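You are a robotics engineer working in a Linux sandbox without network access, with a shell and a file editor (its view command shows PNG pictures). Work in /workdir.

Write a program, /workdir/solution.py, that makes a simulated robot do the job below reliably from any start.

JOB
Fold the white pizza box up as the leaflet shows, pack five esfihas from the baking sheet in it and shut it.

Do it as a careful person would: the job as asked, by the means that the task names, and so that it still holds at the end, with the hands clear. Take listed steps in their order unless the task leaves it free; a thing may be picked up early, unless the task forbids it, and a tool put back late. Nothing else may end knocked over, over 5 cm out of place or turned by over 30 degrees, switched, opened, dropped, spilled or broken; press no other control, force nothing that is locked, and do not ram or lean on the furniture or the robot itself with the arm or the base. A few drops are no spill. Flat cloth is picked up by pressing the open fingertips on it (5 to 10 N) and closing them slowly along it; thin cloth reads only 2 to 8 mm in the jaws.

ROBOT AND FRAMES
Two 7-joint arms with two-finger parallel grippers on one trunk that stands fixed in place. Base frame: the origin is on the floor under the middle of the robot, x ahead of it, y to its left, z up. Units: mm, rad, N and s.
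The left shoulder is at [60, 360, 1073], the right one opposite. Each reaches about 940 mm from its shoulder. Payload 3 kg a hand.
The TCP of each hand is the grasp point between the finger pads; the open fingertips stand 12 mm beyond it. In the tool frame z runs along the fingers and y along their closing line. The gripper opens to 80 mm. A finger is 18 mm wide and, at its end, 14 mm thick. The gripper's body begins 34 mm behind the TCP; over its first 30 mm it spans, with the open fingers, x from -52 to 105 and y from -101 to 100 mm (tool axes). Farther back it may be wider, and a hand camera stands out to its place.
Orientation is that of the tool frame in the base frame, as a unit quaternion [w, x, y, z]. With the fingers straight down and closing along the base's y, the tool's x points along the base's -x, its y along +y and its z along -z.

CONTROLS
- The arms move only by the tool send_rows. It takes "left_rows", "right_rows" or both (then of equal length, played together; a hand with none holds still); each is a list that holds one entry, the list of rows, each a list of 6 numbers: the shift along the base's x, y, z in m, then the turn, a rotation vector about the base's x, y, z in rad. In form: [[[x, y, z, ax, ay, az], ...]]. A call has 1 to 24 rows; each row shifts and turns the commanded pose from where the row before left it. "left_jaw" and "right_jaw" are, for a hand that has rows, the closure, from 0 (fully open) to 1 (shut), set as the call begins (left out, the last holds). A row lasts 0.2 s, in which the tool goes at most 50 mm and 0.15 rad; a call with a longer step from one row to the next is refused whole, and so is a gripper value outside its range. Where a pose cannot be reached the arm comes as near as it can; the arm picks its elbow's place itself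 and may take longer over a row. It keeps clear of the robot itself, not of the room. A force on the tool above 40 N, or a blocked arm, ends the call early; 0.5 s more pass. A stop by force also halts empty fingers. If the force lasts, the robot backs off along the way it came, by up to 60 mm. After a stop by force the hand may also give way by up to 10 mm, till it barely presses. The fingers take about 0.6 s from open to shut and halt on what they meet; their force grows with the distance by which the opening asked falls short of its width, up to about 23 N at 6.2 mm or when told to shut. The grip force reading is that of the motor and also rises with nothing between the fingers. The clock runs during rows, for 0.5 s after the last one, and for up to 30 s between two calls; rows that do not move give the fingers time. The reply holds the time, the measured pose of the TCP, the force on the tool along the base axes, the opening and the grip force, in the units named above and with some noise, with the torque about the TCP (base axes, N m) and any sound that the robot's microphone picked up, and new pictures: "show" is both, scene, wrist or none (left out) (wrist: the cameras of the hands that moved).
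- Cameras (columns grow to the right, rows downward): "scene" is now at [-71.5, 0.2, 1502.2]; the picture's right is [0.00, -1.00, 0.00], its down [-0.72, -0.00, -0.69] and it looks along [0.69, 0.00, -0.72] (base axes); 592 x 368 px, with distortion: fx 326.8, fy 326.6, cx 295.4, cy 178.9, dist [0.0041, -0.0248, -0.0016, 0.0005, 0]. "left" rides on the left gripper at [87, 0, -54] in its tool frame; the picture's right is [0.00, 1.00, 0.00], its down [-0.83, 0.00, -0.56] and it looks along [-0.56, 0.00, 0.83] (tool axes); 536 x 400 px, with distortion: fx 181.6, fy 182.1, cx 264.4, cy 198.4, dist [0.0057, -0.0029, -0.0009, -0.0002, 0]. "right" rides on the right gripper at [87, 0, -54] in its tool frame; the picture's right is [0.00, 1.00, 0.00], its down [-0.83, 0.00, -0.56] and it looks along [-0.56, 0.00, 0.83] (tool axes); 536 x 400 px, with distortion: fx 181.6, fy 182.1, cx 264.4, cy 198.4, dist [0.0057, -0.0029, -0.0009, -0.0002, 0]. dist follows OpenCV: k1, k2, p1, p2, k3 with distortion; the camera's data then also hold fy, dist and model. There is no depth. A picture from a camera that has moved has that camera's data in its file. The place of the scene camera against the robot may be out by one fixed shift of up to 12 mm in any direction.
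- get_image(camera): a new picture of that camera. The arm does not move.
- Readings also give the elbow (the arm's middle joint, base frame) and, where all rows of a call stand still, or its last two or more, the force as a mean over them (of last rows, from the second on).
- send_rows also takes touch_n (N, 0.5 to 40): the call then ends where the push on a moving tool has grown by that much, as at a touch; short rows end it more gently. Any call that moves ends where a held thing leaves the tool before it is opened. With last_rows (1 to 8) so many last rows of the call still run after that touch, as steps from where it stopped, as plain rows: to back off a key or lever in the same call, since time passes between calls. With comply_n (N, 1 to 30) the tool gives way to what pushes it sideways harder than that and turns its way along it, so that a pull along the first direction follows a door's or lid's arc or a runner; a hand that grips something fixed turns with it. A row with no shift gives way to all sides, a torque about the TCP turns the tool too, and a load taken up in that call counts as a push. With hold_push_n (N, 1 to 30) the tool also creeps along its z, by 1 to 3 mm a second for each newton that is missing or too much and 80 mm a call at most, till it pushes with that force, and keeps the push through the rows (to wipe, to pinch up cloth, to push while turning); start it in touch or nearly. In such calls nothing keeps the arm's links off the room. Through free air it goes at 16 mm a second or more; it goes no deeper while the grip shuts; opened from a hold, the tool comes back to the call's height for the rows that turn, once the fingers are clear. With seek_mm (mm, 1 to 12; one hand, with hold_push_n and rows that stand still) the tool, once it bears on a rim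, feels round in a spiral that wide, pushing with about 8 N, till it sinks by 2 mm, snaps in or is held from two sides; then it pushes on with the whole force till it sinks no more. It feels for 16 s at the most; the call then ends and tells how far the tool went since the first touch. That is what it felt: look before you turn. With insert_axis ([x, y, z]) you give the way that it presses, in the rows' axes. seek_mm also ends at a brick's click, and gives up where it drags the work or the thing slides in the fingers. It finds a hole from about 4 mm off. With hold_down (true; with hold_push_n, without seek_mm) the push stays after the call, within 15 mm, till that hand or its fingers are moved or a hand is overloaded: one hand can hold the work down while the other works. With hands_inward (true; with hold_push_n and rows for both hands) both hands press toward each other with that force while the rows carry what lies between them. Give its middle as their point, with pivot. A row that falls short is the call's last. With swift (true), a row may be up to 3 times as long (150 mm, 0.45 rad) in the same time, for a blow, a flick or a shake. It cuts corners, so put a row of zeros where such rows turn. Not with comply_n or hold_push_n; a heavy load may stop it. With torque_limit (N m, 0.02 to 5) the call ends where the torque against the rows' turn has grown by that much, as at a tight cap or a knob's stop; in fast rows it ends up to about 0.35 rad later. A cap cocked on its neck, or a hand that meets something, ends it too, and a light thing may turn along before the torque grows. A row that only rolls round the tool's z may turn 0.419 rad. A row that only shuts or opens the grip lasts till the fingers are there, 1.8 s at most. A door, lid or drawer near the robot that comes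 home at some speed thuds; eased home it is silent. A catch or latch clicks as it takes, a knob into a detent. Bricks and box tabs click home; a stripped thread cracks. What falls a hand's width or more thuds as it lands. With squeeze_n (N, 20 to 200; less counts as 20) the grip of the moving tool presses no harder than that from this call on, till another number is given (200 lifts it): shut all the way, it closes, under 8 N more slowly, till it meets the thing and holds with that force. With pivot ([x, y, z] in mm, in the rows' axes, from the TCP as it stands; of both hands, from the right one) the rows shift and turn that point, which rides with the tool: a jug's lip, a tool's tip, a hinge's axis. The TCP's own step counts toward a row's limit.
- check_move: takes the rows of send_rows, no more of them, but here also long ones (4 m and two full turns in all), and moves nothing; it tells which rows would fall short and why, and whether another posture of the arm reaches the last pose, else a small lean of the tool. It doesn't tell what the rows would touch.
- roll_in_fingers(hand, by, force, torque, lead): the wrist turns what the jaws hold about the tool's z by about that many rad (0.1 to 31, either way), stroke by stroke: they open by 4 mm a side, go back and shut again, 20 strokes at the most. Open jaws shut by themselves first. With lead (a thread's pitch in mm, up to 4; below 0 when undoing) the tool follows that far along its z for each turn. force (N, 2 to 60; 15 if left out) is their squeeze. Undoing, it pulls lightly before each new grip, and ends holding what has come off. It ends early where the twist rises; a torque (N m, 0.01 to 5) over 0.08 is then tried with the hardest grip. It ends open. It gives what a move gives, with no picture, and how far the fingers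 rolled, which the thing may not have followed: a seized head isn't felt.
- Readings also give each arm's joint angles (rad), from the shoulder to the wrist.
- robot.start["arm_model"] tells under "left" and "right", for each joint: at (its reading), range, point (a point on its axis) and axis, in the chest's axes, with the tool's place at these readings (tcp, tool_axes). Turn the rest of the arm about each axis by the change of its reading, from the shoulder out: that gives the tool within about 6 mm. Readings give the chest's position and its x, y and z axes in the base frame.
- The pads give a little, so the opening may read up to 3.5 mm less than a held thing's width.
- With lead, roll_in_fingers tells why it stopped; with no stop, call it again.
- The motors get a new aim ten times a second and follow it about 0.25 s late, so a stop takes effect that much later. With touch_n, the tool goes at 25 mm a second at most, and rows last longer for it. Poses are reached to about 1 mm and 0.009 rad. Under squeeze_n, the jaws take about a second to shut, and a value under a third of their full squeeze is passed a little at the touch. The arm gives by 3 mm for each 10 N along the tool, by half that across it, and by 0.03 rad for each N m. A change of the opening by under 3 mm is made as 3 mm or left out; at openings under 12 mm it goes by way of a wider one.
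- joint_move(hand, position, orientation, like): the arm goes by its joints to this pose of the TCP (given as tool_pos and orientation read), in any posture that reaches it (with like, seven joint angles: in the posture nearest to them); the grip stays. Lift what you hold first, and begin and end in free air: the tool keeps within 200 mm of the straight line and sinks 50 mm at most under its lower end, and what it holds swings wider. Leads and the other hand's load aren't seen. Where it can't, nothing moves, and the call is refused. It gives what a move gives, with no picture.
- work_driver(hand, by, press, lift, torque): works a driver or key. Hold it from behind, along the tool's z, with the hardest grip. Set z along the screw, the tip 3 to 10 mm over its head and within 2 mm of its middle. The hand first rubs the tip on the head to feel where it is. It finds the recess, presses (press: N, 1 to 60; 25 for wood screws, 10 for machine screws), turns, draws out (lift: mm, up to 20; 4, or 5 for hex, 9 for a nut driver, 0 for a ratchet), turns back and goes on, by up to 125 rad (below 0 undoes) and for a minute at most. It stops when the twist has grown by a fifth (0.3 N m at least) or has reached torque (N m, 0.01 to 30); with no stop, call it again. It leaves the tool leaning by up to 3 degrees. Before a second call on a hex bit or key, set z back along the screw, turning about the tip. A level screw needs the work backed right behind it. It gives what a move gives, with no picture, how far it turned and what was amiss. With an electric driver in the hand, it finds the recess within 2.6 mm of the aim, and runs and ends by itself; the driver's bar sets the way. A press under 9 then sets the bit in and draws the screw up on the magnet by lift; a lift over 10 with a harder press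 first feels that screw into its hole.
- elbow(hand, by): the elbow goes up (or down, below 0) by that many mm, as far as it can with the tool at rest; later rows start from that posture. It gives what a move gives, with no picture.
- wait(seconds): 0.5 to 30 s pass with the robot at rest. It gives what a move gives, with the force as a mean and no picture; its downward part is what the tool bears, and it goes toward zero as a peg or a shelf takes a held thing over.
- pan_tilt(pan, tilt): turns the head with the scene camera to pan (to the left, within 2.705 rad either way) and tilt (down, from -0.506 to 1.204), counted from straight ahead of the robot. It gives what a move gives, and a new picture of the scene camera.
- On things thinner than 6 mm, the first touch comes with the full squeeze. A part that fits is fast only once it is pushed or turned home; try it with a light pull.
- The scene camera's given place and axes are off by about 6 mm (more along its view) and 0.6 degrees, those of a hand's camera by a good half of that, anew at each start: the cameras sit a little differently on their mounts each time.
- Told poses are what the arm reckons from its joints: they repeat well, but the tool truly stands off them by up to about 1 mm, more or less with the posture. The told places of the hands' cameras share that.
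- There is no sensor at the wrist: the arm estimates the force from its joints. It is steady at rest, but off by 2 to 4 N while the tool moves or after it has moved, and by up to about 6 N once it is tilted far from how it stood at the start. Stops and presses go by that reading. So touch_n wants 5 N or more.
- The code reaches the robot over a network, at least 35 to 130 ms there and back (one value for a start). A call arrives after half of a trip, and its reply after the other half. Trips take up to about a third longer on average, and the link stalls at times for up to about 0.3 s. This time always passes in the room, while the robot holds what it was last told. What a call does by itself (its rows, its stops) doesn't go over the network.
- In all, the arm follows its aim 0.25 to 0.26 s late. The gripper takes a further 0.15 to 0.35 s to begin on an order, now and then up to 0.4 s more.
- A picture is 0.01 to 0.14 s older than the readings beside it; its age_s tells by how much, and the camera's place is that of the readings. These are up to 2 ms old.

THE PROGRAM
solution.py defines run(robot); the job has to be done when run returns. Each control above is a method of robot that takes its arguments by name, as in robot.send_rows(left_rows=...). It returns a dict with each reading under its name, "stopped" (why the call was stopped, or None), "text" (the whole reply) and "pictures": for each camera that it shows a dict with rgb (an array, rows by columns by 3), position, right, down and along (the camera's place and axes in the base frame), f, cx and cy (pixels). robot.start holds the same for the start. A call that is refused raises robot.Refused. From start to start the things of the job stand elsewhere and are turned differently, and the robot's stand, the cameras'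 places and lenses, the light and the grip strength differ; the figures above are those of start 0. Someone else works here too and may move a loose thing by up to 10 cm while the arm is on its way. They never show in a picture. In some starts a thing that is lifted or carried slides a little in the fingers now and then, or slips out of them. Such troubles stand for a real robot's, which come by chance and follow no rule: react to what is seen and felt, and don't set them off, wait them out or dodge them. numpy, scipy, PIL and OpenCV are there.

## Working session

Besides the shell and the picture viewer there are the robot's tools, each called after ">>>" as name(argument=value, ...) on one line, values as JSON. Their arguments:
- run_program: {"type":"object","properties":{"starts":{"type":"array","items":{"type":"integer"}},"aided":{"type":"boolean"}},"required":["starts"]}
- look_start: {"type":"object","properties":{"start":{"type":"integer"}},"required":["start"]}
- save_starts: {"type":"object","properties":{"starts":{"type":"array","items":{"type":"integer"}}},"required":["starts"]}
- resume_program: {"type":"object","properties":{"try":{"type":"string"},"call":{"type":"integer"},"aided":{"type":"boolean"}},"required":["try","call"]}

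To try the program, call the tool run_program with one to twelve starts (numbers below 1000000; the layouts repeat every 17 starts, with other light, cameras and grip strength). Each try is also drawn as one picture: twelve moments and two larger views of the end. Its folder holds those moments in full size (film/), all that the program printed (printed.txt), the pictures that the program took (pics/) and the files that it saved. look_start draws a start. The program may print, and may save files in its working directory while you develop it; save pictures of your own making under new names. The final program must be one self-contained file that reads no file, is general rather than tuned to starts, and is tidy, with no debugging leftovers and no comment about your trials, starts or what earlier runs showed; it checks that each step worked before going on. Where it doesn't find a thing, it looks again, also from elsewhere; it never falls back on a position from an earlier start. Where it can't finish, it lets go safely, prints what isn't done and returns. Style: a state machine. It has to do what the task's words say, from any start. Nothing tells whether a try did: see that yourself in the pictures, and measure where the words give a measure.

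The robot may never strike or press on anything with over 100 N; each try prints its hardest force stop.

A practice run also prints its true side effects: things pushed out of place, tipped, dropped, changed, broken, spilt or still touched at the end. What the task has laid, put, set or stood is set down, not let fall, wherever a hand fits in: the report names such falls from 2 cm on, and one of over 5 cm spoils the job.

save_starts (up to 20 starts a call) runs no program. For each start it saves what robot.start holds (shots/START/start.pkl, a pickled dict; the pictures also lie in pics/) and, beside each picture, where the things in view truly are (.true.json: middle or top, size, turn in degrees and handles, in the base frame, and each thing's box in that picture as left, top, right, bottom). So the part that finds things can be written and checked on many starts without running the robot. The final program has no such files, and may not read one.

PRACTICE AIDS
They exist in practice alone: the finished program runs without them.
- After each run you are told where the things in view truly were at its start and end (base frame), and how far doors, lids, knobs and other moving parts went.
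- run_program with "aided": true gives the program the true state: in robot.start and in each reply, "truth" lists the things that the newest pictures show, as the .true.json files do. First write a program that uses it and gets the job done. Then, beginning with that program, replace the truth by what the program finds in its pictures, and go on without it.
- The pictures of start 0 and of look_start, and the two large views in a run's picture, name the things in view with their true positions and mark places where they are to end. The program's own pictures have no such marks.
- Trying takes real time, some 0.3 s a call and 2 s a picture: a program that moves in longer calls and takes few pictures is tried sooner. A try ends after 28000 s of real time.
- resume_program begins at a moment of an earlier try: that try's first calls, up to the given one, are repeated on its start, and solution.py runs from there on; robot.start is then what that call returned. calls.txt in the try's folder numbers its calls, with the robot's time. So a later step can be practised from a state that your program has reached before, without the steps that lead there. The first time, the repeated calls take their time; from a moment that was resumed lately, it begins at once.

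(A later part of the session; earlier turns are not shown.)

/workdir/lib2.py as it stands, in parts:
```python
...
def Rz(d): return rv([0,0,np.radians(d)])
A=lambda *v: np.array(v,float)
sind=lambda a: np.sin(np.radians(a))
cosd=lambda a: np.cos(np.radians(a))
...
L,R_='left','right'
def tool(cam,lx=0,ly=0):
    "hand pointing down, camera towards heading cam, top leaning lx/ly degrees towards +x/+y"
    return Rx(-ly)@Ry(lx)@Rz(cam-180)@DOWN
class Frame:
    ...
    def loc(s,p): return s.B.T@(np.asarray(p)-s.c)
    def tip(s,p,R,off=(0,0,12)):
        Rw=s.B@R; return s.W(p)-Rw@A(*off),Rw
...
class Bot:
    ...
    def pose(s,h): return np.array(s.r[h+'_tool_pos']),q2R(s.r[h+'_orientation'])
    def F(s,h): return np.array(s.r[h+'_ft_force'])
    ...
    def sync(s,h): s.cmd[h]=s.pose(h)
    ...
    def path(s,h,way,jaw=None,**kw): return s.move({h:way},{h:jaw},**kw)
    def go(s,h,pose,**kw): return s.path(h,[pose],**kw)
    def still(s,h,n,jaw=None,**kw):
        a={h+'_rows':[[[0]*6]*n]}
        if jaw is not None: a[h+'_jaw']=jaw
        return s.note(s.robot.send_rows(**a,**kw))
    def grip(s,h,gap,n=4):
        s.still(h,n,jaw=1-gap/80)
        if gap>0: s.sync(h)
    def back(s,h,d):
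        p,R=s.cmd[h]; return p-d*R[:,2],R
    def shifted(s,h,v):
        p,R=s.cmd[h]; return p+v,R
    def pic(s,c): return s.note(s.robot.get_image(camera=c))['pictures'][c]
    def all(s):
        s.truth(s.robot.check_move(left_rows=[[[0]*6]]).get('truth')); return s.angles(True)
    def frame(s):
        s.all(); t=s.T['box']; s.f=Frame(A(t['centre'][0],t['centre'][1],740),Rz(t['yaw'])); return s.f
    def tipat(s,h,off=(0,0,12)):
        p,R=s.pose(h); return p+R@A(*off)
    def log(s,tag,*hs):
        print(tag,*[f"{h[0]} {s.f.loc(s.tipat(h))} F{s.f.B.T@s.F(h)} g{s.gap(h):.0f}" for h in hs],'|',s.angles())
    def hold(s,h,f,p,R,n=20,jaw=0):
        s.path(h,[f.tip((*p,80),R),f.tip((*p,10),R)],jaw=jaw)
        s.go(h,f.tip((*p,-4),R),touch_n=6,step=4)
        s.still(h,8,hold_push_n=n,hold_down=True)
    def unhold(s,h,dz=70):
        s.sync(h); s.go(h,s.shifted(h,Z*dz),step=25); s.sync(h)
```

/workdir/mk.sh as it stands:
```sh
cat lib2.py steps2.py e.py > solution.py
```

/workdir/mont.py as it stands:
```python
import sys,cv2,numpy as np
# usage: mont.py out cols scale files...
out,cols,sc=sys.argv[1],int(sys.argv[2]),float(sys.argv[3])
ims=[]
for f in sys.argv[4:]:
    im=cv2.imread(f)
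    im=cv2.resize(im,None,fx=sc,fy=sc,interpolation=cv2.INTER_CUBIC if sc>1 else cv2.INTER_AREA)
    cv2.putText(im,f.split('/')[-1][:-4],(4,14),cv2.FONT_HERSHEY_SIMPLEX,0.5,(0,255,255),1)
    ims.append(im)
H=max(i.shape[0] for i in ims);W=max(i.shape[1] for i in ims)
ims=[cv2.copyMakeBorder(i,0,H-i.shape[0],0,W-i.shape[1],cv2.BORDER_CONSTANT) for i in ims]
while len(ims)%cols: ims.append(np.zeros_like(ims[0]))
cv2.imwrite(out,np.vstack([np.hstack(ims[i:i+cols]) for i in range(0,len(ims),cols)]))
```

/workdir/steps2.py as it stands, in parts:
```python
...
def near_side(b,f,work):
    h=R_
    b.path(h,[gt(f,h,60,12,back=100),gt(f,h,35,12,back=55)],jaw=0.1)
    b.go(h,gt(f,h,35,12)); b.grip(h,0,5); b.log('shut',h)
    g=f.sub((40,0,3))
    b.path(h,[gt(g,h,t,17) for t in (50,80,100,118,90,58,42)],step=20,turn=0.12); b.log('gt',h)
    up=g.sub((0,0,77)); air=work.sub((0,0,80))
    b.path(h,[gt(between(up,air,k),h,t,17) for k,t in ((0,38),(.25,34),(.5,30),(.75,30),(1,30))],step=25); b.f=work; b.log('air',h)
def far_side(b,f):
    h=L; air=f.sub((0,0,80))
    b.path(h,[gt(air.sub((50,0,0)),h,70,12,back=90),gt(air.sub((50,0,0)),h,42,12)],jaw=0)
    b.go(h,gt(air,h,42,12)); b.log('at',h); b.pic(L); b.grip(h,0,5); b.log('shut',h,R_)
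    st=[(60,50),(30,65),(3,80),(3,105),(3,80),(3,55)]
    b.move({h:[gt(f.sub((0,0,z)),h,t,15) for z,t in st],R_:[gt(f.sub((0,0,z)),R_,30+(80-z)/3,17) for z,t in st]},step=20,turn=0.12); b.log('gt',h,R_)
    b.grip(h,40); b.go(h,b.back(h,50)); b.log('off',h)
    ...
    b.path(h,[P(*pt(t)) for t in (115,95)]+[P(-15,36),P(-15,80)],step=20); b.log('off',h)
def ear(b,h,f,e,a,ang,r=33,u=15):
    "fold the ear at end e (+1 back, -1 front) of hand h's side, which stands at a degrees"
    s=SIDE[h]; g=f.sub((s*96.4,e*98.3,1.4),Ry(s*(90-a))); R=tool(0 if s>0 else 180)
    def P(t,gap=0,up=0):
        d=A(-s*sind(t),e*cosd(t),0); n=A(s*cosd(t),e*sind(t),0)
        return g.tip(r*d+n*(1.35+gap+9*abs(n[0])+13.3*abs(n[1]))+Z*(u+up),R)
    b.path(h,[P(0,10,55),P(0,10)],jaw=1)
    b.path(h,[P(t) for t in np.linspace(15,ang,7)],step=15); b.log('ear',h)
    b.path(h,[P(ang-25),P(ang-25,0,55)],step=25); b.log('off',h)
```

```bash
cd /workdir
python3 - <<'E'
s=open('steps2.py').read()
s=s.replace("st=[(60,50),(30,65),(3,80),(3,105),(3,80),(3,55)]","st=[(60,50),(30,65),(3,80),(3,100),(3,120),(3,90),(1,62)]")
s+='''
def straddle(b,f,y=65,n=20):
    h=L; R=tool(90)
    b.path(h,[f.tip((108,y,90),R),f.tip((108,y,14),R)],jaw=0.4)
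    b.go(h,f.tip((96,y,12),R),jaw=0.4); b.grip(h,7)
    b.go(h,f.tip((96,y,-5),R),touch_n=6,step=4)
    b.still(h,8,hold_push_n=n,hold_down=True); b.log('hold',h)
def lift_front(b,f,x=-10):
    h=R_; R=tool(180,lx=-10,ly=-3); off=(0,40,12)
    if (R@A(*off))[1]>0: off=(0,-40,12)
    P=lambda y,z: f.tip((x,y,z),R,off)
    b.path(h,[P(-197,70),P(-197,10)],jaw=0)
    b.go(h,P(-197,-6),touch_n=6,step=4); z0=f.loc(b.tipat(h,off))[2]+b.F(h)[2]/5; print('z0',z0,b.F(h))
    b.go(h,P(-195,z0+0.8)); F0=b.F(h); y=-189
    for i in range(6):
        b.go(h,P(y,z0+0.8),step=4); Fy=-(f.B.T@(b.F(h)-F0))[1]; print('  y',y,f.loc(b.tipat(h,off)),f.B.T@(b.F(h)-F0))
        if Fy>5.5: break
        y+=max(1,(7-Fy)/4)
    arc=lambda t,k=0:P(y+86.4*(1-cosd(t))-k,z0+0.8+86.4*sind(t)-k)
    b.path(h,[arc(t) for t in (5,10,15,20,30)],step=8); b.log('lift',h)
    b.path(h,[arc(45,1),arc(60,2),arc(75,3),P(-103,75)],step=15); b.log('lift',h)
    b.path(h,[P(-140,72),P(-180,60),P(-180,100)],step=25); b.log('off',h)
'''
open('steps2.py','w').write(s)
E
cat > e.py <<'E'
def run(robot):
    b=Bot(robot); f=b.frame()
    work=Frame(A(408+130,225,740),Rz(45))
    near_side(b,f,work); far_side(b,work)
    f=b.frame(); ear(b,L,f,1,60,170); ear(b,L,f,-1,60,170)
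    f=b.frame(); straddle(b,f)
    b.grip(R_,40); b.go(R_,b.back(R_,50))
    f=b.frame(); ear(b,R_,f,1,60,170); ear(b,R_,f,-1,60,170)
    f=b.frame(); print(b.all()); lift_front(b,f)
    print(b.all()); b.pic('scene')
E
./mk.sh
```

```text
(no output)
```

>>> resume_program(try="031_start13", call=9, aided=true)

```text
start 13: the program ran to its end; ended at 100 s after 52 calls; force stops 2, the hardest at 43 N; side effects: esfiha box right side is still touched; picture: runs/040_start13/film.png
truly, at the start (base frame, mm): white pizza box middle [590.0, 247.0, 741.0], turned -6.0 degrees; esfiha middle [684.0, -195.0, 753.0], turned 75.0 degrees; white pizza box inside top [590.0, 249.0, 743.0], turned -6.0 degrees; esfiha middle [604.0, -242.0, 753.0], turned 5.0 degrees; esfiha middle [589.0, -78.0, 753.0], turned -75.0 degrees; esfiha middle [596.0, -160.0, 753.0], turned 145.0 degrees; esfiha middle [676.0, -110.0, 753.0], turned -145.0 degrees; white pizza box back wall middle [603.0, 369.0, 741.0], turned to -0.0 degrees (shut 90.0, open 0.0); white pizza box left side middle [473.0, 260.0, 741.0], turned to 0.0 degrees (shut 90.0, open 0.0); baking sheet middle [638.0, -156.0, 745.0], turned 5.0 degrees; white pizza box right side middle [706.0, 234.0, 741.0], turned to 0.0 degrees (shut 90.0, open 0.0); white pizza box left back ear middle [487.0, 381.0, 741.0], turned to 0.0 degrees (shut 90.0, open 0.0); white pizza box front wall middle [576.0, 126.0, 741.0], turned to -0.0 degrees (shut 90.0, open 0.0); white pizza box right back ear middle [719.0, 355.0, 741.0], turned to 0.0 degrees (shut 90.0, open 0.0); white pizza box wall top middle [573.0, 102.0, 741.0], turned to 0.0 degrees (shut 90.0, open 0.0); white pizza box left front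 ear middle [460.0, 137.0, 741.0], turned to 0.0 degrees (shut 90.0, open 0.0)
truly, at the end (base frame, mm): white pizza box middle [526.0, 262.0, 742.0], turned 46.0 degrees; esfiha middle [684.0, -195.0, 753.0], turned 75.0 degrees; white pizza box inside top [525.0, 264.0, 744.0], turned 46.0 degrees; esfiha middle [604.0, -242.0, 753.0], turned 5.0 degrees; esfiha middle [589.0, -78.0, 753.0], turned -75.0 degrees; esfiha middle [596.0, -160.0, 753.0], turned 145.0 degrees; esfiha middle [676.0, -110.0, 753.0], turned -145.0 degrees; white pizza box right side middle [596.0, 336.0, 763.0], turned to 75.0 degrees (shut 90.0, open 0.0); white pizza box right back ear middle [508.0, 389.0, 769.0], turned to 84.3 degrees (shut 90.0, open 0.0); white pizza box left front ear middle [545.0, 114.0, 769.0], turned to 44.4 degrees (shut 90.0, open 0.0); white pizza box inner wall middle [648.0, 145.0, 743.0], turned to 0.2 degrees (shut 90.0, open 0.0); white pizza box wall top middle [632.0, 161.0, 742.0], turned to 0.2 degrees (shut 90.0, open 0.0); white pizza box front wall middle [614.0, 178.0, 742.0], turned to 0.2 degrees (shut 90.0, open 0.0); white pizza box back wall middle [438.0, 347.0, 742.0], turned to -0.5 degrees (shut 90.0, open 0.0); white pizza box right front ear middle [652.0, 248.0, 769.0], turned to 84.7 degrees (shut 90.0, open 0.0); white pizza box left back ear middle [393.0, 267.0, 772.0], turned to 87.1 degrees (shut 90.0, open 0.0)
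truly, parts that move: white pizza box back wall turns from 90 (shut) to 0 (open) degrees: -0 at the start, -3.2 to 0.3 on the way, -0.5 at the end; white pizza box left side turns from 90 (shut) to 0 (open) degrees: 0 at the start, 0 to 86 on the way, 55.4 at the end; white pizza box right side turns from 90 (shut) to 0 (open) degrees: 0 at the start, 0 to 79.1 on the way, 75 at the end; white pizza box left back ear turns from 90 (shut) to 0 (open) degrees: 0 at the start, 0 to 171.4 on the way, 87.1 at the end; white pizza box front wall turns from 90 (shut) to 0 (open) degrees: -0 at the start, -0 to 0.3 on the way, 0.2 at the end; white pizza box right back ear turns from 90 (shut) to 0 (open) degrees: 0 at the start, 0 to 166.8 on the way, 84.3 at the end; white pizza box wall top turns from 90 (shut) to 0 (open) degrees: 0 at the start, 0 to 0.2 on the way, 0.2 at the end; white pizza box left front ear turns from 90 (shut) to 0 (open) degrees: 0 at the start, 0 to 79 on the way, 44.4 at the end
 0.5 2. ] g3 | LS=32 box 503 224 741 y-3 t0
gt r [-69.5   0.6  16.8] F[0.  1.  2.1] g3 | LS=42 box 537 222 744 y-3 t1
air r [-111.2   -0.1   90.2] F[ 1.4  1.4 -0.5] g3 | BW=-3 LS=28 box 538 225 817 y45 t3
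at l [105.6   0.8  89. ] F[ 0.2 -0.6  0.1] g80 | box 538 225 817 y45 t3
shut l [104.1  -0.6  89.9] F[-3.5 -1.2  0.9] g3 r [-109.8    0.4   90.2] F[1.7 1.3 0. ] g3 | RS=39 LS=32 box 539 226 823 y45 t1
gt l [101.8  -0.2  15.2] F[-2.1 -0.3  0.7] g3 r [-104.8    0.6   17.7] F[ 0.8 -0.2  1.3] g3 | BW=-1 RS=61 LS=57 box 538 227 745 y45 t1
off l [126.1  -0.2  59.3] F[-1.2 -0.8 -0.8] g40 | RS=56 box 538 226 742 y45 t0
ear l [88.4 68.4 23.1] F[-1.4  0.   0. ] g0 | RBE=167 RS=53 box 539 225 742 y44 t0
off l [103.5  81.2  78.7] F[-0.8 -1.2 -1.3] g0 | RBE=85 RS=51 box 538 225 742 y45 t0
ear l [ 88.5 -67.   22.8] F[-0.8 -1.6  0.5] g0 | RS=53 RFE=167 box 538 226 742 y45 t0
off l [103.8 -80.7  78.6] F[-0.4 -0.6 -0.9] g0 | RS=50 RFE=86 box 538 226 742 y45 t0
hold l [96.3 64.6  2.7] F[-1.3  5.3 19.8] g8 | RS=75 box 536 224 742 y45 t0
ear r [-89.4  67.1  20.4] F[-0.6  1.1  2. ] g0 | LBE=171 LS=52 box 537 224 741 y45 t0
off r [-104.6   79.3   74.9] F[0.8 0.6 1.1] g0 | LBE=88 LS=50 box 537 224 741 y45 t0
  STOP stopped in row 2 (right hand): the force on the tool passed its limit at 40 N (the readings are from after the stop); th
ear r [-125.4 -133.4    4.7] F[-1.8  0.7  4.2] g10 | box 537 224 741 y45 t0
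  STOP stopped in row 4 (left hand): the held thing left the tool; the commanded pose is now the measured one
off r [-91.8 -99.5  20.5] F[-2.5 -3.1  3. ] g0 | RS=79 LS=86 LFE=72 box 529 239 744 y44 t1
RBE=84 RS=79 LS=86 LFE=72 RFE=85 box 529 240 744 y44 t1
  STOP stopped in row 3 (right hand): the force on the tool passed its limit at 43 N (the readings are from after the stop); th
z0 3.0150853324262514 [0.7 1.4 1.4]
  y -189 [  -9.4 -189.5    3.9] [-0.1 -0.4  0. ]
  y -187.35666689855682 [  -9.6 -188.1    3.7] [ 0.1 -0.8 -0.9]
  y -185.800783129168 [  -9.9 -186.7    3.8] [ 0.2 -1.3 -0.9]
  y -184.38568214111194 [  -9.6 -184.9    4.1] [ 0.9 -1.3  0.7]
  y -182.96749597432094 [  -9.9 -183.3    4. ] [ 1.6 -1.4  0.9]
  y -181.56420812380344 [  -9.3 -182.5    4.1] [ 1.3 -1.8  0.5]
lift r [  -9.4 -129.5   49.3] F[-0.1  1.3 -1.2] g76 | RS=75 LS=55 LFE=44 box 526 262 742 y46 t0
lift r [-10.2 -63.   78.1] F[ 3.  -1.4  2.1] g76 | box 526 263 742 y46 t0
off r [ -10.7 -140.7  103. ] F[-0.3 -1.4  2.1] g76 | box 526 262 742 y46 t0
RBE=84 RS=75 LBE=87 LFE=44 RFE=85 box 526 262 742 y46 t0
```

```bash
cd /workdir
python3 - <<'E'
s=open('steps2.py').read()
s=s.replace("def ear(b,h,f,e,a,ang,r=33,u=15):","def ear(b,h,f,e,a,ang,r=33,u=18):")
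s=s.replace("[P(0,10,55),P(0,10)]","[P(0,12,55),P(0,12,9)]").replace("[P(t) for t in np.linspace(15,ang,7)]","[P(t,0,5*(t<40)) for t in np.linspace(15,ang,7)]")
s=s.replace("b.go(h,f.tip((96,y,12),R),jaw=0.4); b.grip(h,7)","b.go(h,f.tip((96.4,y,14),R),jaw=0.4); b.grip(h,0)")
s=s.replace("f.tip((96,y,-5),R),touch_n=6,step=4)","f.tip((96.4,y,0),R),touch_n=6,step=4)")
open('steps2.py','w').write(s)
E
grep -n . runs/040_start13/calls.txt | sed -n '22,40p' | tr '\n' ';'; sed -i 's/ear(b,L,f,1,60,170); ear(b,L,f,-1,60,170)/ear(b,L,f,1,56,170); ear(b,L,f,-1,56,170)/; s/ear(b,R_,f,1,60,170); ear(b,R_,f,-1,60,170)/ear(b,R_,f,1,56,170); ear(b,R_,f,-1,56,170)/' e.py; ./mk.sh
```

```text
22:22 43.0 s send_rows;23:23 44.0 s send_rows;24:24 44.0 s check_move;25:25 47.4 s send_rows;26:26 50.3 s send_rows;27:27 51.7 s send_rows;28:28 53.6 s send_rows;29:29 56.6 s send_rows;30:30 58.0 s send_rows;31:31 58.0 s check_move;32:32 61.4 s send_rows;33:33 62.1 s send_rows;34:34 64.1 s send_rows;35:35 65.2 s send_rows;36:36 67.3 s send_rows;37:37 69.1 s send_rows;38:38 70.8 s send_rows;39:39 70.8 s check_move;40:40 74.2 s send_rows;
```

>>> resume_program(try="031_start13", call=9, aided=true)

```text
start 13: the program ran to its end; ended at 96 s after 50 calls; force stops 0; side effects: esfiha box right side is still touched; picture: runs/041_start13/film.png
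truly, at the start (base frame, mm): white pizza box middle [590.0, 247.0, 741.0], turned -6.0 degrees; esfiha middle [684.0, -195.0, 753.0], turned 75.0 degrees; white pizza box inside top [590.0, 249.0, 743.0], turned -6.0 degrees; esfiha middle [604.0, -242.0, 753.0], turned 5.0 degrees; esfiha middle [589.0, -78.0, 753.0], turned -75.0 degrees; esfiha middle [596.0, -160.0, 753.0], turned 145.0 degrees; esfiha middle [676.0, -110.0, 753.0], turned -145.0 degrees; white pizza box back wall middle [603.0, 369.0, 741.0], turned to -0.0 degrees (shut 90.0, open 0.0); white pizza box left side middle [473.0, 260.0, 741.0], turned to 0.0 degrees (shut 90.0, open 0.0); baking sheet middle [638.0, -156.0, 745.0], turned 5.0 degrees; white pizza box right side middle [706.0, 234.0, 741.0], turned to 0.0 degrees (shut 90.0, open 0.0); white pizza box left back ear middle [487.0, 381.0, 741.0], turned to 0.0 degrees (shut 90.0, open 0.0); white pizza box front wall middle [576.0, 126.0, 741.0], turned to -0.0 degrees (shut 90.0, open 0.0); white pizza box right back ear middle [719.0, 355.0, 741.0], turned to 0.0 degrees (shut 90.0, open 0.0); white pizza box wall top middle [573.0, 102.0, 741.0], turned to 0.0 degrees (shut 90.0, open 0.0); white pizza box left front ear middle [460.0, 137.0, 741.0], turned to 0.0 degrees (shut 90.0, open 0.0)
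truly, at the end (base frame, mm): white pizza box middle [540.0, 227.0, 741.0], turned 45.0 degrees; esfiha middle [684.0, -195.0, 753.0], turned 75.0 degrees; white pizza box inside top [539.0, 228.0, 743.0], turned 45.0 degrees; esfiha middle [604.0, -242.0, 753.0], turned 5.0 degrees; esfiha middle [589.0, -78.0, 753.0], turned -75.0 degrees; esfiha middle [596.0, -160.0, 753.0], turned 145.0 degrees; esfiha middle [676.0, -110.0, 753.0], turned -145.0 degrees; white pizza box right back ear middle [520.0, 349.0, 762.0], turned to 84.9 degrees (shut 90.0, open 0.0); white pizza box right side middle [608.0, 295.0, 762.0], turned to 89.7 degrees (shut 90.0, open 0.0); white pizza box wall top middle [644.0, 124.0, 742.0], turned to 0.3 degrees (shut 90.0, open 0.0); white pizza box front wall middle [627.0, 141.0, 742.0], turned to -0.0 degrees (shut 90.0, open 0.0); white pizza box back wall middle [453.0, 313.0, 742.0], turned to 0.3 degrees (shut 90.0, open 0.0); white pizza box inner wall middle [660.0, 107.0, 742.0], turned to 0.5 degrees (shut 90.0, open 0.0); white pizza box left front ear middle [547.0, 93.0, 774.0], turned to 87.6 degrees (shut 90.0, open 0.0); white pizza box right front ear middle [661.0, 207.0, 762.0], turned to 84.9 degrees (shut 90.0, open 0.0); white pizza box right lid wing middle [444.0, 474.0, 742.0], turned to 0.7 degrees (shut 90.0, open 0.0)
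truly, parts that move: white pizza box back wall turns from 90 (shut) to 0 (open) degrees: -0 at the start, -3.1 to 0.3 on the way, 0.3 at the end; white pizza box left side turns from 90 (shut) to 0 (open) degrees: 0 at the start, 0 to 57.8 on the way, 49.7 at the end; white pizza box right side turns from 90 (shut) to 0 (open) degrees: 0 at the start, 0 to 89.7 on the way, 89.7 at the end; white pizza box left back ear turns from 90 (shut) to 0 (open) degrees: 0 at the start, 0 to 170.9 on the way, 86.9 at the end; white pizza box front wall turns from 90 (shut) to 0 (open) degrees: -0 at the start, -0 to 0.7 on the way, -0 at the end; white pizza box right back ear turns from 90 (shut) to 0 (open) degrees: 0 at the start, 0 to 167.7 on the way, 84.9 at the end; white pizza box wall top turns from 90 (shut) to 0 (open) degrees: 0 at the start, 0 to 0.3 on the way, 0.3 at the end; white pizza box left front ear turns from 90 (shut) to 0 (open) degrees: 0 at the start, 0 to 171.6 on the way, 87.6 at the end
shut r [-105.4    0.1   10.1] F[ 1.7 -0.3  6.5] g3 | LS=32 box 504 224 741 y-3 t0
gt r [-69.    0.6  16.9] F[0.6 1.7 0. ] g3 | LS=41 box 538 222 743 y-3 t1
air r [-110.8   -0.2   90. ] F[-1.8  0.8  1.2] g3 | BW=-3 LS=28 box 539 226 816 y45 t3
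at l [105.2   0.1  88.7] F[-0.6 -0.1 -0.2] g80 | box 539 226 816 y45 t3
shut l [103.8  -0.2  89.8] F[-3.3  0.   1.1] g3 r [-109.7    0.1   90. ] F[ 2.1  1.  -1.2] g3 | RS=38 LS=32 box 540 227 823 y45 t1
gt l [101.6  -0.2  14.8] F[-2.8 -0.4 -0.5] g3 r [-104.8    0.9   17.8] F[1.1 1.1 1.4] g3 | RS=60 LS=58 box 539 227 746 y45 t2
off l [126.7   0.1  59.6] F[-1.  -1.  -1.5] g40 | BW=0 RS=56 box 538 226 742 y45 t0
ear l [91.1 68.7 24.9] F[-1.3  0.3  0.3] g0 | RBE=168 RS=53 box 539 225 742 y44 t0
off l [110.3  80.8  78.7] F[-0.7 -0.8 -1.4] g0 | RBE=86 RS=50 box 538 226 742 y45 t0
ear l [ 90.4 -68.   24.9] F[-1.4 -0.4  0. ] g0 | RS=53 RFE=168 box 538 227 742 y45 t0
off l [109.5 -80.9  78.5] F[-0.5 -1.1 -1.4] g0 | RS=50 RFE=86 box 538 227 742 y45 t0
hold l [96.1 64.5 13.4] F[-1.6  3.8 20.2] g3 | RS=89 box 538 227 742 y45 t0
ear r [-91.6  67.6  24.9] F[1.1 0.8 0.9] g0 | LBE=171 LS=53 box 539 227 741 y45 t0
off r [-111.4   80.2   78.2] F[ 0.4 -0.4  1.6] g0 | LBE=87 LS=50 box 539 227 741 y45 t0
ear r [-91.8 -68.2  25. ] F[0.1 0.4 2.7] g0 | LFE=172 box 540 227 741 y46 t0
off r [-110.8  -81.7   77.6] F[-0.8  1.5  2.5] g0 | LFE=88 box 540 227 741 y46 t0
RBE=85 RS=90 LS=50 LFE=88 RFE=85 box 540 227 741 y46 t0
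z0 3.3225437831919815 [0.4 0.9 1.6]
  y -189 [ -10.2 -189.4    3.7] [ 0.8  0.6 -1.5]
  y -187.09431890239372 [ -10.  -188.6    3.7] [-0.1 -1.1 -1.7]
  y -185.6091350415448 [ -10.  -188.5    4.2] [-0.4 -3.6 -1.8]
  y -184.6091350415448 [ -10.5 -188.2    3.9] [-0.6 -6.  -2. ]
lift r [ -10.4 -133.2   48.7] F[-0.7  0.2  1.9] g80 | box 540 227 741 y45 t0
lift r [ -9.7 -63.5  76.8] F[1.3 0.  0.7] g80 | box 540 227 741 y45 t0
off r [ -10.7 -141.1  101.4] F[-0.1  1.1  0.3] g80 | box 540 227 741 y45 t0
RBE=85 RS=90 LFE=88 RFE=85 box 540 227 741 y45 t0
```

```bash
cd /workdir
grep -n check_move runs/041_start13/calls.txt | tr '\n' ';'
python3 - <<'E'
s=open('steps2.py').read()
i=s.index('def lift_front')
s=s[:i]+'''def lift_front(b,f,x=-10):
    h=R_; R=tool(180,ly=-3); off=(0,40,12)
    if (R@A(*off))[1]>0: off=(0,-40,12)
    P=lambda y,z: f.tip((x,y,z),R,off)
    b.path(h,[P(-197,70),P(-197,8)],jaw=0); F0=b.F(h)
    b.go(h,P(-197,-2),step=4); zm=f.loc(b.tipat(h,off))[2]; print('zm',zm,b.F(h)-F0)
    z0=zm+0.5
    b.go(h,P(-194,z0)); F0=b.F(h); y=-186
    for i in range(6):
        b.go(h,P(y,z0),step=4); Fy=-(f.B.T@(b.F(h)-F0))[1]; print('  y',y,f.loc(b.tipat(h,off)),f.B.T@(b.F(h)-F0))
        if Fy>6: break
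        y+=max(1,(7.5-Fy)/3)
    arc=lambda t,k=0:P(y+86.4*(1-cosd(t))-k,z0+86.4*sind(t)-k)
    b.path(h,[arc(t) for t in (5,10)],step=8); b.log('lift',h)
    b.path(h,[arc(t) for t in (15,20,30)],step=8); b.log('lift',h)
    b.path(h,[arc(45,1),arc(60,3),arc(75,5),P(-99,75)],step=15); b.log('lift',h)
    b.path(h,[P(-140,72),P(-180,60),P(-180,100)],step=25); b.log('off',h)
def roll_front(b,f,x=-30):
    h=R_; R=tool(180,lx=-8); G=42
    P=lambda y,z,g=G: f.tip((x,y-g/2-13.3,z),R)
    b.path(h,[P(-180,110),P(-180,50)],jaw=1-G/80)
    b.path(h,[P(-160,52),P(-135,66),P(-103,74)],step=12); b.log('up',h,L)
    b.path(h,[P(-90,74),P(-78,68)],step=10); b.log('sweep',h)
    b.path(h,[P(-68,58),P(-58,46)],step=10); b.log('sweep',h); b.pic(h)
    b.go(h,P(-57,36),step=6); b.log('down',h)
    for g,z in ((30,27),(20,18)):
        b.go(h,f.tip((x,-98.3+g/2-10 if 0 else -93.5-(42-g)*0.15,z),R),jaw=1-g/80,step=6); b.log('down',h)
    b.go(h,f.tip((x,-98.3,14),R),jaw=1,step=6); b.still(h,4); b.log('shut',h)
    b.grip(h,40); b.go(h,b.shifted(h,Z*70)); b.log('off',h)
'''
open('steps2.py','w').write(s)
E
cat > e.py <<'E'
def run(robot):
    b=Bot(robot); f=b.frame()
    b.grip(L,50); b.go(L,b.shifted(L,Z*70)); f=b.frame()
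    b.hold(L,f,(40,20),tool(0,lx=10)); f=b.frame()
    lift_front(b,f)
    b.unhold(L); f=b.frame(); straddle(b,f,55); f=b.frame()
    roll_front(b,f)
    print(b.all()); b.pic(R_)
E
./mk.sh
```

```text
8:8 9.2 s check_move;10:10 11.0 s check_move;24:24 42.4 s check_move;31:31 56.4 s check_move;39:39 68.7 s check_move;46:46 82.7 s check_move;47:47 82.7 s check_move;58:58 95.6 s check_move;
```

>>> resume_program(try="041_start13", call=46, aided=true)

```text
start 13: the program ran to its end; ended at 133 s after 39 calls; force stops 0; side effects: esfiha box right side is still touched; picture: runs/042_start13/film.png
truly, at the start (base frame, mm): white pizza box middle [590.0, 247.0, 741.0], turned -6.0 degrees; esfiha middle [684.0, -195.0, 753.0], turned 75.0 degrees; white pizza box inside top [590.0, 249.0, 743.0], turned -6.0 degrees; esfiha middle [604.0, -242.0, 753.0], turned 5.0 degrees; esfiha middle [589.0, -78.0, 753.0], turned -75.0 degrees; esfiha middle [596.0, -160.0, 753.0], turned 145.0 degrees; esfiha middle [676.0, -110.0, 753.0], turned -145.0 degrees; white pizza box back wall middle [603.0, 369.0, 741.0], turned to -0.0 degrees (shut 90.0, open 0.0); white pizza box left side middle [473.0, 260.0, 741.0], turned to 0.0 degrees (shut 90.0, open 0.0); baking sheet middle [638.0, -156.0, 745.0], turned 5.0 degrees; white pizza box right side middle [706.0, 234.0, 741.0], turned to 0.0 degrees (shut 90.0, open 0.0); white pizza box left back ear middle [487.0, 381.0, 741.0], turned to 0.0 degrees (shut 90.0, open 0.0); white pizza box front wall middle [576.0, 126.0, 741.0], turned to -0.0 degrees (shut 90.0, open 0.0); white pizza box right back ear middle [719.0, 355.0, 741.0], turned to 0.0 degrees (shut 90.0, open 0.0); white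 pizza box wall top middle [573.0, 102.0, 741.0], turned to 0.0 degrees (shut 90.0, open 0.0); white pizza box left front ear middle [460.0, 137.0, 741.0], turned to 0.0 degrees (shut 90.0, open 0.0)
truly, at the end (base frame, mm): white pizza box middle [541.0, 224.0, 741.0], turned 46.0 degrees; esfiha middle [684.0, -195.0, 753.0], turned 75.0 degrees; white pizza box inside top [540.0, 226.0, 743.0], turned 46.0 degrees; esfiha middle [604.0, -242.0, 753.0], turned 5.0 degrees; esfiha middle [589.0, -78.0, 753.0], turned -75.0 degrees; esfiha middle [596.0, -160.0, 753.0], turned 145.0 degrees; esfiha middle [676.0, -110.0, 753.0], turned -145.0 degrees; white pizza box right back ear middle [520.0, 347.0, 762.0], turned to 85.5 degrees (shut 90.0, open 0.0); white pizza box right side middle [608.0, 294.0, 762.0], turned to 89.4 degrees (shut 90.0, open 0.0); white pizza box left front ear middle [550.0, 91.0, 774.0], turned to 87.5 degrees (shut 90.0, open 0.0); white pizza box front wall middle [629.0, 139.0, 742.0], turned to 0.0 degrees (shut 90.0, open 0.0); white pizza box wall top middle [646.0, 123.0, 742.0], turned to 0.4 degrees (shut 90.0, open 0.0); white pizza box back wall middle [453.0, 310.0, 742.0], turned to 0.2 degrees (shut 90.0, open 0.0); white pizza box inner wall middle [663.0, 106.0, 742.0], turned to 0.5 degrees (shut 90.0, open 0.0); white pizza box right front ear middle [663.0, 206.0, 762.0], turned to 84.9 degrees (shut 90.0, open 0.0); white pizza box left side middle [465.0, 146.0, 757.0], turned to 49.6 degrees (shut 90.0, open 0.0)
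truly, parts that move: white pizza box back wall turns from 90 (shut) to 0 (open) degrees: -0 at the start, -3.1 to 0.3 on the way, 0.2 at the end; white pizza box left side turns from 90 (shut) to 0 (open) degrees: 0 at the start, 0 to 58 on the way, 49.6 at the end; white pizza box right side turns from 90 (shut) to 0 (open) degrees: 0 at the start, 0 to 89.7 on the way, 89.4 at the end; white pizza box left back ear turns from 90 (shut) to 0 (open) degrees: 0 at the start, 0 to 170.8 on the way, 86.6 at the end; white pizza box front wall turns from 90 (shut) to 0 (open) degrees: -0 at the start, -0 to 6.5 on the way, 0 at the end; white pizza box right back ear turns from 90 (shut) to 0 (open) degrees: 0 at the start, 0 to 168.9 on the way, 85.5 at the end; white pizza box wall top turns from 90 (shut) to 0 (open) degrees: 0 at the start, 0 to 4.1 on the way, 0.4 at the end; white pizza box left front ear turns from 90 (shut) to 0 (open) degrees: 0 at the start, 0 to 172 on the way, 87.5 at the end
zm 0.957938908626943 [-2.3 -0.4  7.5]
  y -186 [  -9.8 -188.5    1.7] [ 1.1 -4.6 -0.1]
  y -185 [  -9.8 -188.4    2.2] [ 1.5 -6.7  0. ]
lift r [  -9.6 -147.1   18.4] F[ 1.2 -7.   3.6] g80 | FW=6 WT=4 IW=3 box 540 225 741 y46 t0
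lift r [  -9.5 -134.    47. ] F[0.7 0.4 2.1] g80 | FW=-0 WT=0 IW=0 box 540 225 741 y46 t0
  SHORT right [ 15.1 -14.1   4.3] 0 
lift r [ -9.6 -79.8  81.4] F[ 1.6 -3.4  3.4] g80 | box 540 225 741 y46 t0
off r [ -10.7 -139.7  101.1] F[1.6 0.6 1.7] g80 | box 540 225 741 y46 t0
hold l [96.8 53.9 16.1] F[-3.7  5.2 19.6] g3 | RS=89 box 541 225 741 y46 t0
up r [ -30.4 -137.8   73.6] F[2.3 0.4 0.1] g42 l [96.2 54.4 16.2] F[-2.5  3.9 19.2] g3 | box 541 225 741 y46 t0
sweep r [ -30.9 -112.1   66.9] F[1.2 0.2 2.1] g42 | box 541 224 741 y46 t0
sweep r [-30.1 -92.3  44.7] F[ 0.9 -0.1  1.1] g42 | box 541 224 741 y46 t0
down r [-30.2 -91.8  36.2] F[ 2.1 -0.2  2.1] g42 | box 541 224 741 y46 t0
down r [-29.9 -94.8  26.7] F[1.5 0.5 2.2] g30 | box 541 224 741 y46 t0
down r [-30.4 -96.7  17.8] F[ 2.1 -0.3  2.4] g20 | box 541 224 741 y46 t0
shut r [-30.3 -98.   13.9] F[-0.2 -0.8  3.4] g0 | box 541 224 741 y46 t0
off r [-30.6 -98.   83.5] F[ 1.  -1.2  0.9] g40 | box 541 224 741 y46 t0
RBE=86 RS=89 LFE=88 LS=50 RFE=85 box 541 224 741 y46 t0
```

```bash
cd /workdir
python3 - <<'E'
s=open('steps2.py').read()
i=s.index('def straddle'); j=s.index('def roll_front')
s=s[:i]+'''def straddle(b,f,y=55,n=20):
    h=L; R=tool(90)
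    b.path(h,[f.tip((112,y,90),R),f.tip((112,y,12),R)],jaw=0.35)
    b.go(h,f.tip((96.4,y,5.5),R)); b.grip(h,0)
def press(b,h,n=20):
    b.go(h,b.shifted(h,-Z*3),step=4); b.still(h,6,hold_push_n=n,hold_down=True); b.log('hold',h)
def lift_front(b,f,x=-10):
    h=R_
    def P(y,z,lean):
        R=tool(180,lx=-10,ly=-lean); off=A(0,40,12)
        if (R@off)[1]>0: off[1]=-40
        return f.tip((x,y,z),R,off)
    b.sync(L); home=b.pose(L); b.go(L,(home[0]+Z*48+f.B@A(-6,0,0),home[1]),step=15); b.log('raised',L)
    b.path(h,[P(-215,70,35),P(-215,12,35),P(-181,11,35)],jaw=0,step=25); b.log('under',h); b.pic(h)
    b.go(L,home,step=15); press(b,L); b.log('down',h)
    arc=lambda t,k,lean:P(-101.6-(86.4-k)*cosd(t)-4*sind(t),(86.4-k)*sind(t)+1.4-4*cosd(t),lean)
    b.path(h,[arc(t,9,35) for t in (20,30,40)],step=10); b.log('lift',h,L)
    b.path(h,[arc(55,12,30),arc(70,14,20),arc(80,14,15)],step=15); b.log('lift',h,L)
    b.path(h,[arc(55,12,20),P(-185,45,10),P(-195,100,0)],step=25); b.log('off',h)
'''+s[j:]
s=s.replace("[P(-180,110),P(-180,50)]","[P(-190,100),P(-190,40)]").replace("[P(-160,52),P(-135,66)","[P(-172,42),P(-155,55),P(-135,66)")
open('steps2.py','w').write(s)
E
cat > e.py <<'E'
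def run(robot):
    b=Bot(robot); f=b.frame()
    b.grip(L,50); b.go(L,b.shifted(L,Z*70)); f=b.frame()
    straddle(b,f); press(b,L); f=b.frame()
    lift_front(b,f); f=b.frame()
    roll_front(b,f)
    print(b.all()); b.pic(R_)
E
./mk.sh
```

```text
(no output)
```

>>> resume_program(try="041_start13", call=46, aided=true)

```text
start 13: the program ran to its end; ended at 123 s after 34 calls; force stops 2, the hardest at 45 N; side effects: esfiha box right side is still touched; picture: runs/043_start13/film.png
truly, at the start (base frame, mm): white pizza box middle [590.0, 247.0, 741.0], turned -6.0 degrees; esfiha middle [684.0, -195.0, 753.0], turned 75.0 degrees; white pizza box inside top [590.0, 249.0, 743.0], turned -6.0 degrees; esfiha middle [604.0, -242.0, 753.0], turned 5.0 degrees; esfiha middle [589.0, -78.0, 753.0], turned -75.0 degrees; esfiha middle [596.0, -160.0, 753.0], turned 145.0 degrees; esfiha middle [676.0, -110.0, 753.0], turned -145.0 degrees; white pizza box back wall middle [603.0, 369.0, 741.0], turned to -0.0 degrees (shut 90.0, open 0.0); white pizza box left side middle [473.0, 260.0, 741.0], turned to 0.0 degrees (shut 90.0, open 0.0); baking sheet middle [638.0, -156.0, 745.0], turned 5.0 degrees; white pizza box right side middle [706.0, 234.0, 741.0], turned to 0.0 degrees (shut 90.0, open 0.0); white pizza box left back ear middle [487.0, 381.0, 741.0], turned to 0.0 degrees (shut 90.0, open 0.0); white pizza box front wall middle [576.0, 126.0, 741.0], turned to -0.0 degrees (shut 90.0, open 0.0); white pizza box right back ear middle [719.0, 355.0, 741.0], turned to 0.0 degrees (shut 90.0, open 0.0); white pizza box wall top middle [573.0, 102.0, 741.0], turned to 0.0 degrees (shut 90.0, open 0.0); white pizza box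 left front ear middle [460.0, 137.0, 741.0], turned to 0.0 degrees (shut 90.0, open 0.0)
truly, at the end (base frame, mm): white pizza box middle [541.0, 225.0, 741.0], turned 45.0 degrees; esfiha middle [684.0, -195.0, 753.0], turned 75.0 degrees; white pizza box inside top [540.0, 226.0, 743.0], turned 45.0 degrees; esfiha middle [604.0, -242.0, 753.0], turned 5.0 degrees; esfiha middle [589.0, -78.0, 753.0], turned -75.0 degrees; esfiha middle [596.0, -160.0, 753.0], turned 145.0 degrees; esfiha middle [676.0, -110.0, 753.0], turned -145.0 degrees; white pizza box right back ear middle [522.0, 348.0, 762.0], turned to 85.5 degrees (shut 90.0, open 0.0); white pizza box right side middle [609.0, 294.0, 762.0], turned to 90.3 degrees (shut 90.0, open 0.0); white pizza box inner wall middle [621.0, 147.0, 795.0], turned to 25.7 degrees (shut 90.0, open 0.0); white pizza box wall top middle [631.0, 137.0, 777.0], turned to 54.9 degrees (shut 90.0, open 0.0); white pizza box left front ear middle [548.0, 93.0, 774.0], turned to 90.5 degrees (shut 90.0, open 0.0); white pizza box front wall middle [623.0, 145.0, 758.0], turned to 51.6 degrees (shut 90.0, open 0.0); white pizza box back wall middle [454.0, 311.0, 742.0], turned to 0.1 degrees (shut 90.0, open 0.0); white pizza box right front ear middle [662.0, 206.0, 762.0], turned to 87.2 degrees (shut 90.0, open 0.0); white pizza box left side middle [464.0, 147.0, 758.0], turned to 51.1 degrees (shut 90.0, open 0.0)
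truly, parts that move: white pizza box back wall turns from 90 (shut) to 0 (open) degrees: -0 at the start, -2.4 to 0.3 on the way, 0.1 at the end; white pizza box left side turns from 90 (shut) to 0 (open) degrees: 0 at the start, 0 to 54.5 on the way, 51.1 at the end; white pizza box right side turns from 90 (shut) to 0 (open) degrees: 0 at the start, 0 to 91.9 on the way, 90.3 at the end; white pizza box left back ear turns from 90 (shut) to 0 (open) degrees: 0 at the start, 0 to 86.7 on the way, 86.5 at the end; white pizza box front wall turns from 90 (shut) to 0 (open) degrees: -0 at the start, -0 to 91.8 on the way, 51.6 at the end; white pizza box right back ear turns from 90 (shut) to 0 (open) degrees: 0 at the start, 0 to 85.5 on the way, 85.5 at the end; white pizza box wall top turns from 90 (shut) to 0 (open) degrees: 0 at the start, 0 to 99.3 on the way, 54.9 at the end; white pizza box left front ear turns from 90 (shut) to 0 (open) degrees: 0 at the start, 0 to 159.6 on the way, 90.5 at the end
hold l [96.7 54.9  5.4] F[-4.8  6.8 22.3] g3 | RS=89 box 540 225 741 y46 t0
raised l [89.5 55.7 44.4] F[-0.3  0.4 -1. ] g3 | RS=78 BW=-2 box 537 222 761 y46 t12
under r [  -9.4 -150.3   33.8] F[ 0.4 -4.1  1.5] g80 | box 536 222 761 y46 t12
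hold l [95.  54.5  5.3] F[-5.   4.9 18.9] g3 | RS=89 BW=0 FW=8 WT=4 IW=4 box 538 224 741 y45 t0
down r [ -10.  -148.9   35.1] F[ 2.3 -2.9  0.4] g80 | box 538 224 741 y45 t0
lift r [  -9.6 -130.9   71.6] F[ 2.9 -2.3 -0.7] g80 l [95.4 54.3  5.3] F[-5.1  5.3 20.7] g3 | FW=31 WT=9 IW=8 box 539 224 741 y45 t0
lift r [-10.1 -80.5  83.5] F[ 1.  -1.6  3.1] g80 l [95.7 54.2  5.3] F[-4.2  4.  18.9] g3 | FW=72 WT=6 RFE=88 IW=5 box 539 224 741 y45 t0
off r [  -9.9 -155.1  101.3] F[1.6 0.9 1.3] g80 | FW=33 WT=1 RFE=85 IW=1 box 539 224 741 y45 t0
up r [ -30.  -137.5   75.1] F[ 0.1 -1.3  2.3] g41 l [96.4 55.5  5.3] F[-2.8  3.3 19.5] g3 | FW=86 WT=7 RFE=89 IW=6 box 539 224 741 y45 t0
sweep r [ -30.1 -115.4   69.1] F[-1.6 -6.2  2.2] g40 | LFE=104 FW=92 WT=27 RFE=115 IW=12 box 539 224 741 y45 t0
sweep r [-29.6 -93.9  49.1] F[ 0.7 -4.9  7.1] g41 | LFE=142 LS=54 WT=72 RFE=117 box 539 224 741 y45 t0
down r [-29.  -92.3  43.6] F[-1.3 -3.  14.9] g41 | LFE=151 WT=82 RFE=114 box 539 224 741 y45 t0
  SHORT right [-3.1  5.4 13.9] 1 
down r [-28.4 -89.1  40.9] F[-2.9  6.7 24.4] g31 | RS=92 WT=86 IW=14 box 540 224 741 y45 t0
  STOP stopped in row 4 (right hand): the force on the tool passed its limit at 42 N (the readings are from after the stop); th
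down r [-27.3 -91.1  39.5] F[ 0.4 -2.1  3.6] g26 | LFE=153 WT=71 RFE=110 IW=39 box 541 224 741 y45 t0
  STOP stopped in row 5 (right hand): the force on the tool passed its limit at 45 N (the readings are from after the stop); th
shut r [-25.6 -97.3  37.4] F[ 0.6 -1.5  6.4] g11 | LFE=160 LS=52 WT=99 RFE=92 IW=52 box 541 226 741 y45 t0
off r [-26.8 -96.5 106.9] F[ 1.8 -1.   2.8] g40 | LFE=91 FW=52 WT=55 RFE=87 IW=26 box 541 225 741 y45 t0
RBE=86 RS=90 LFE=91 LS=51 FW=52 WT=55 RFE=87 IW=26 LBE=86 box 541 225 741 y45 t0
```

```bash
cd /workdir
ls runs/043_start13/pics runs/043_start13/film | tr '\n' ' '; python3 mont.py tmp/m.png 2 1.3 $(ls runs/043_start13/pics/*right.png | tail -2)
```

```text
runs/043_start13/film: 00_83s.png 01_88s.png 02_88s.png 03_94s.png 04_99s.png 05_105s.png 06_105s.png 07_111s.png 08_117s.png 09_123s.png 10_123s.png 11_123s.png  runs/043_start13/pics: 076_right.json 076_right.png 091_right.json 091_right.png 101_right.json 101_right.png 
```

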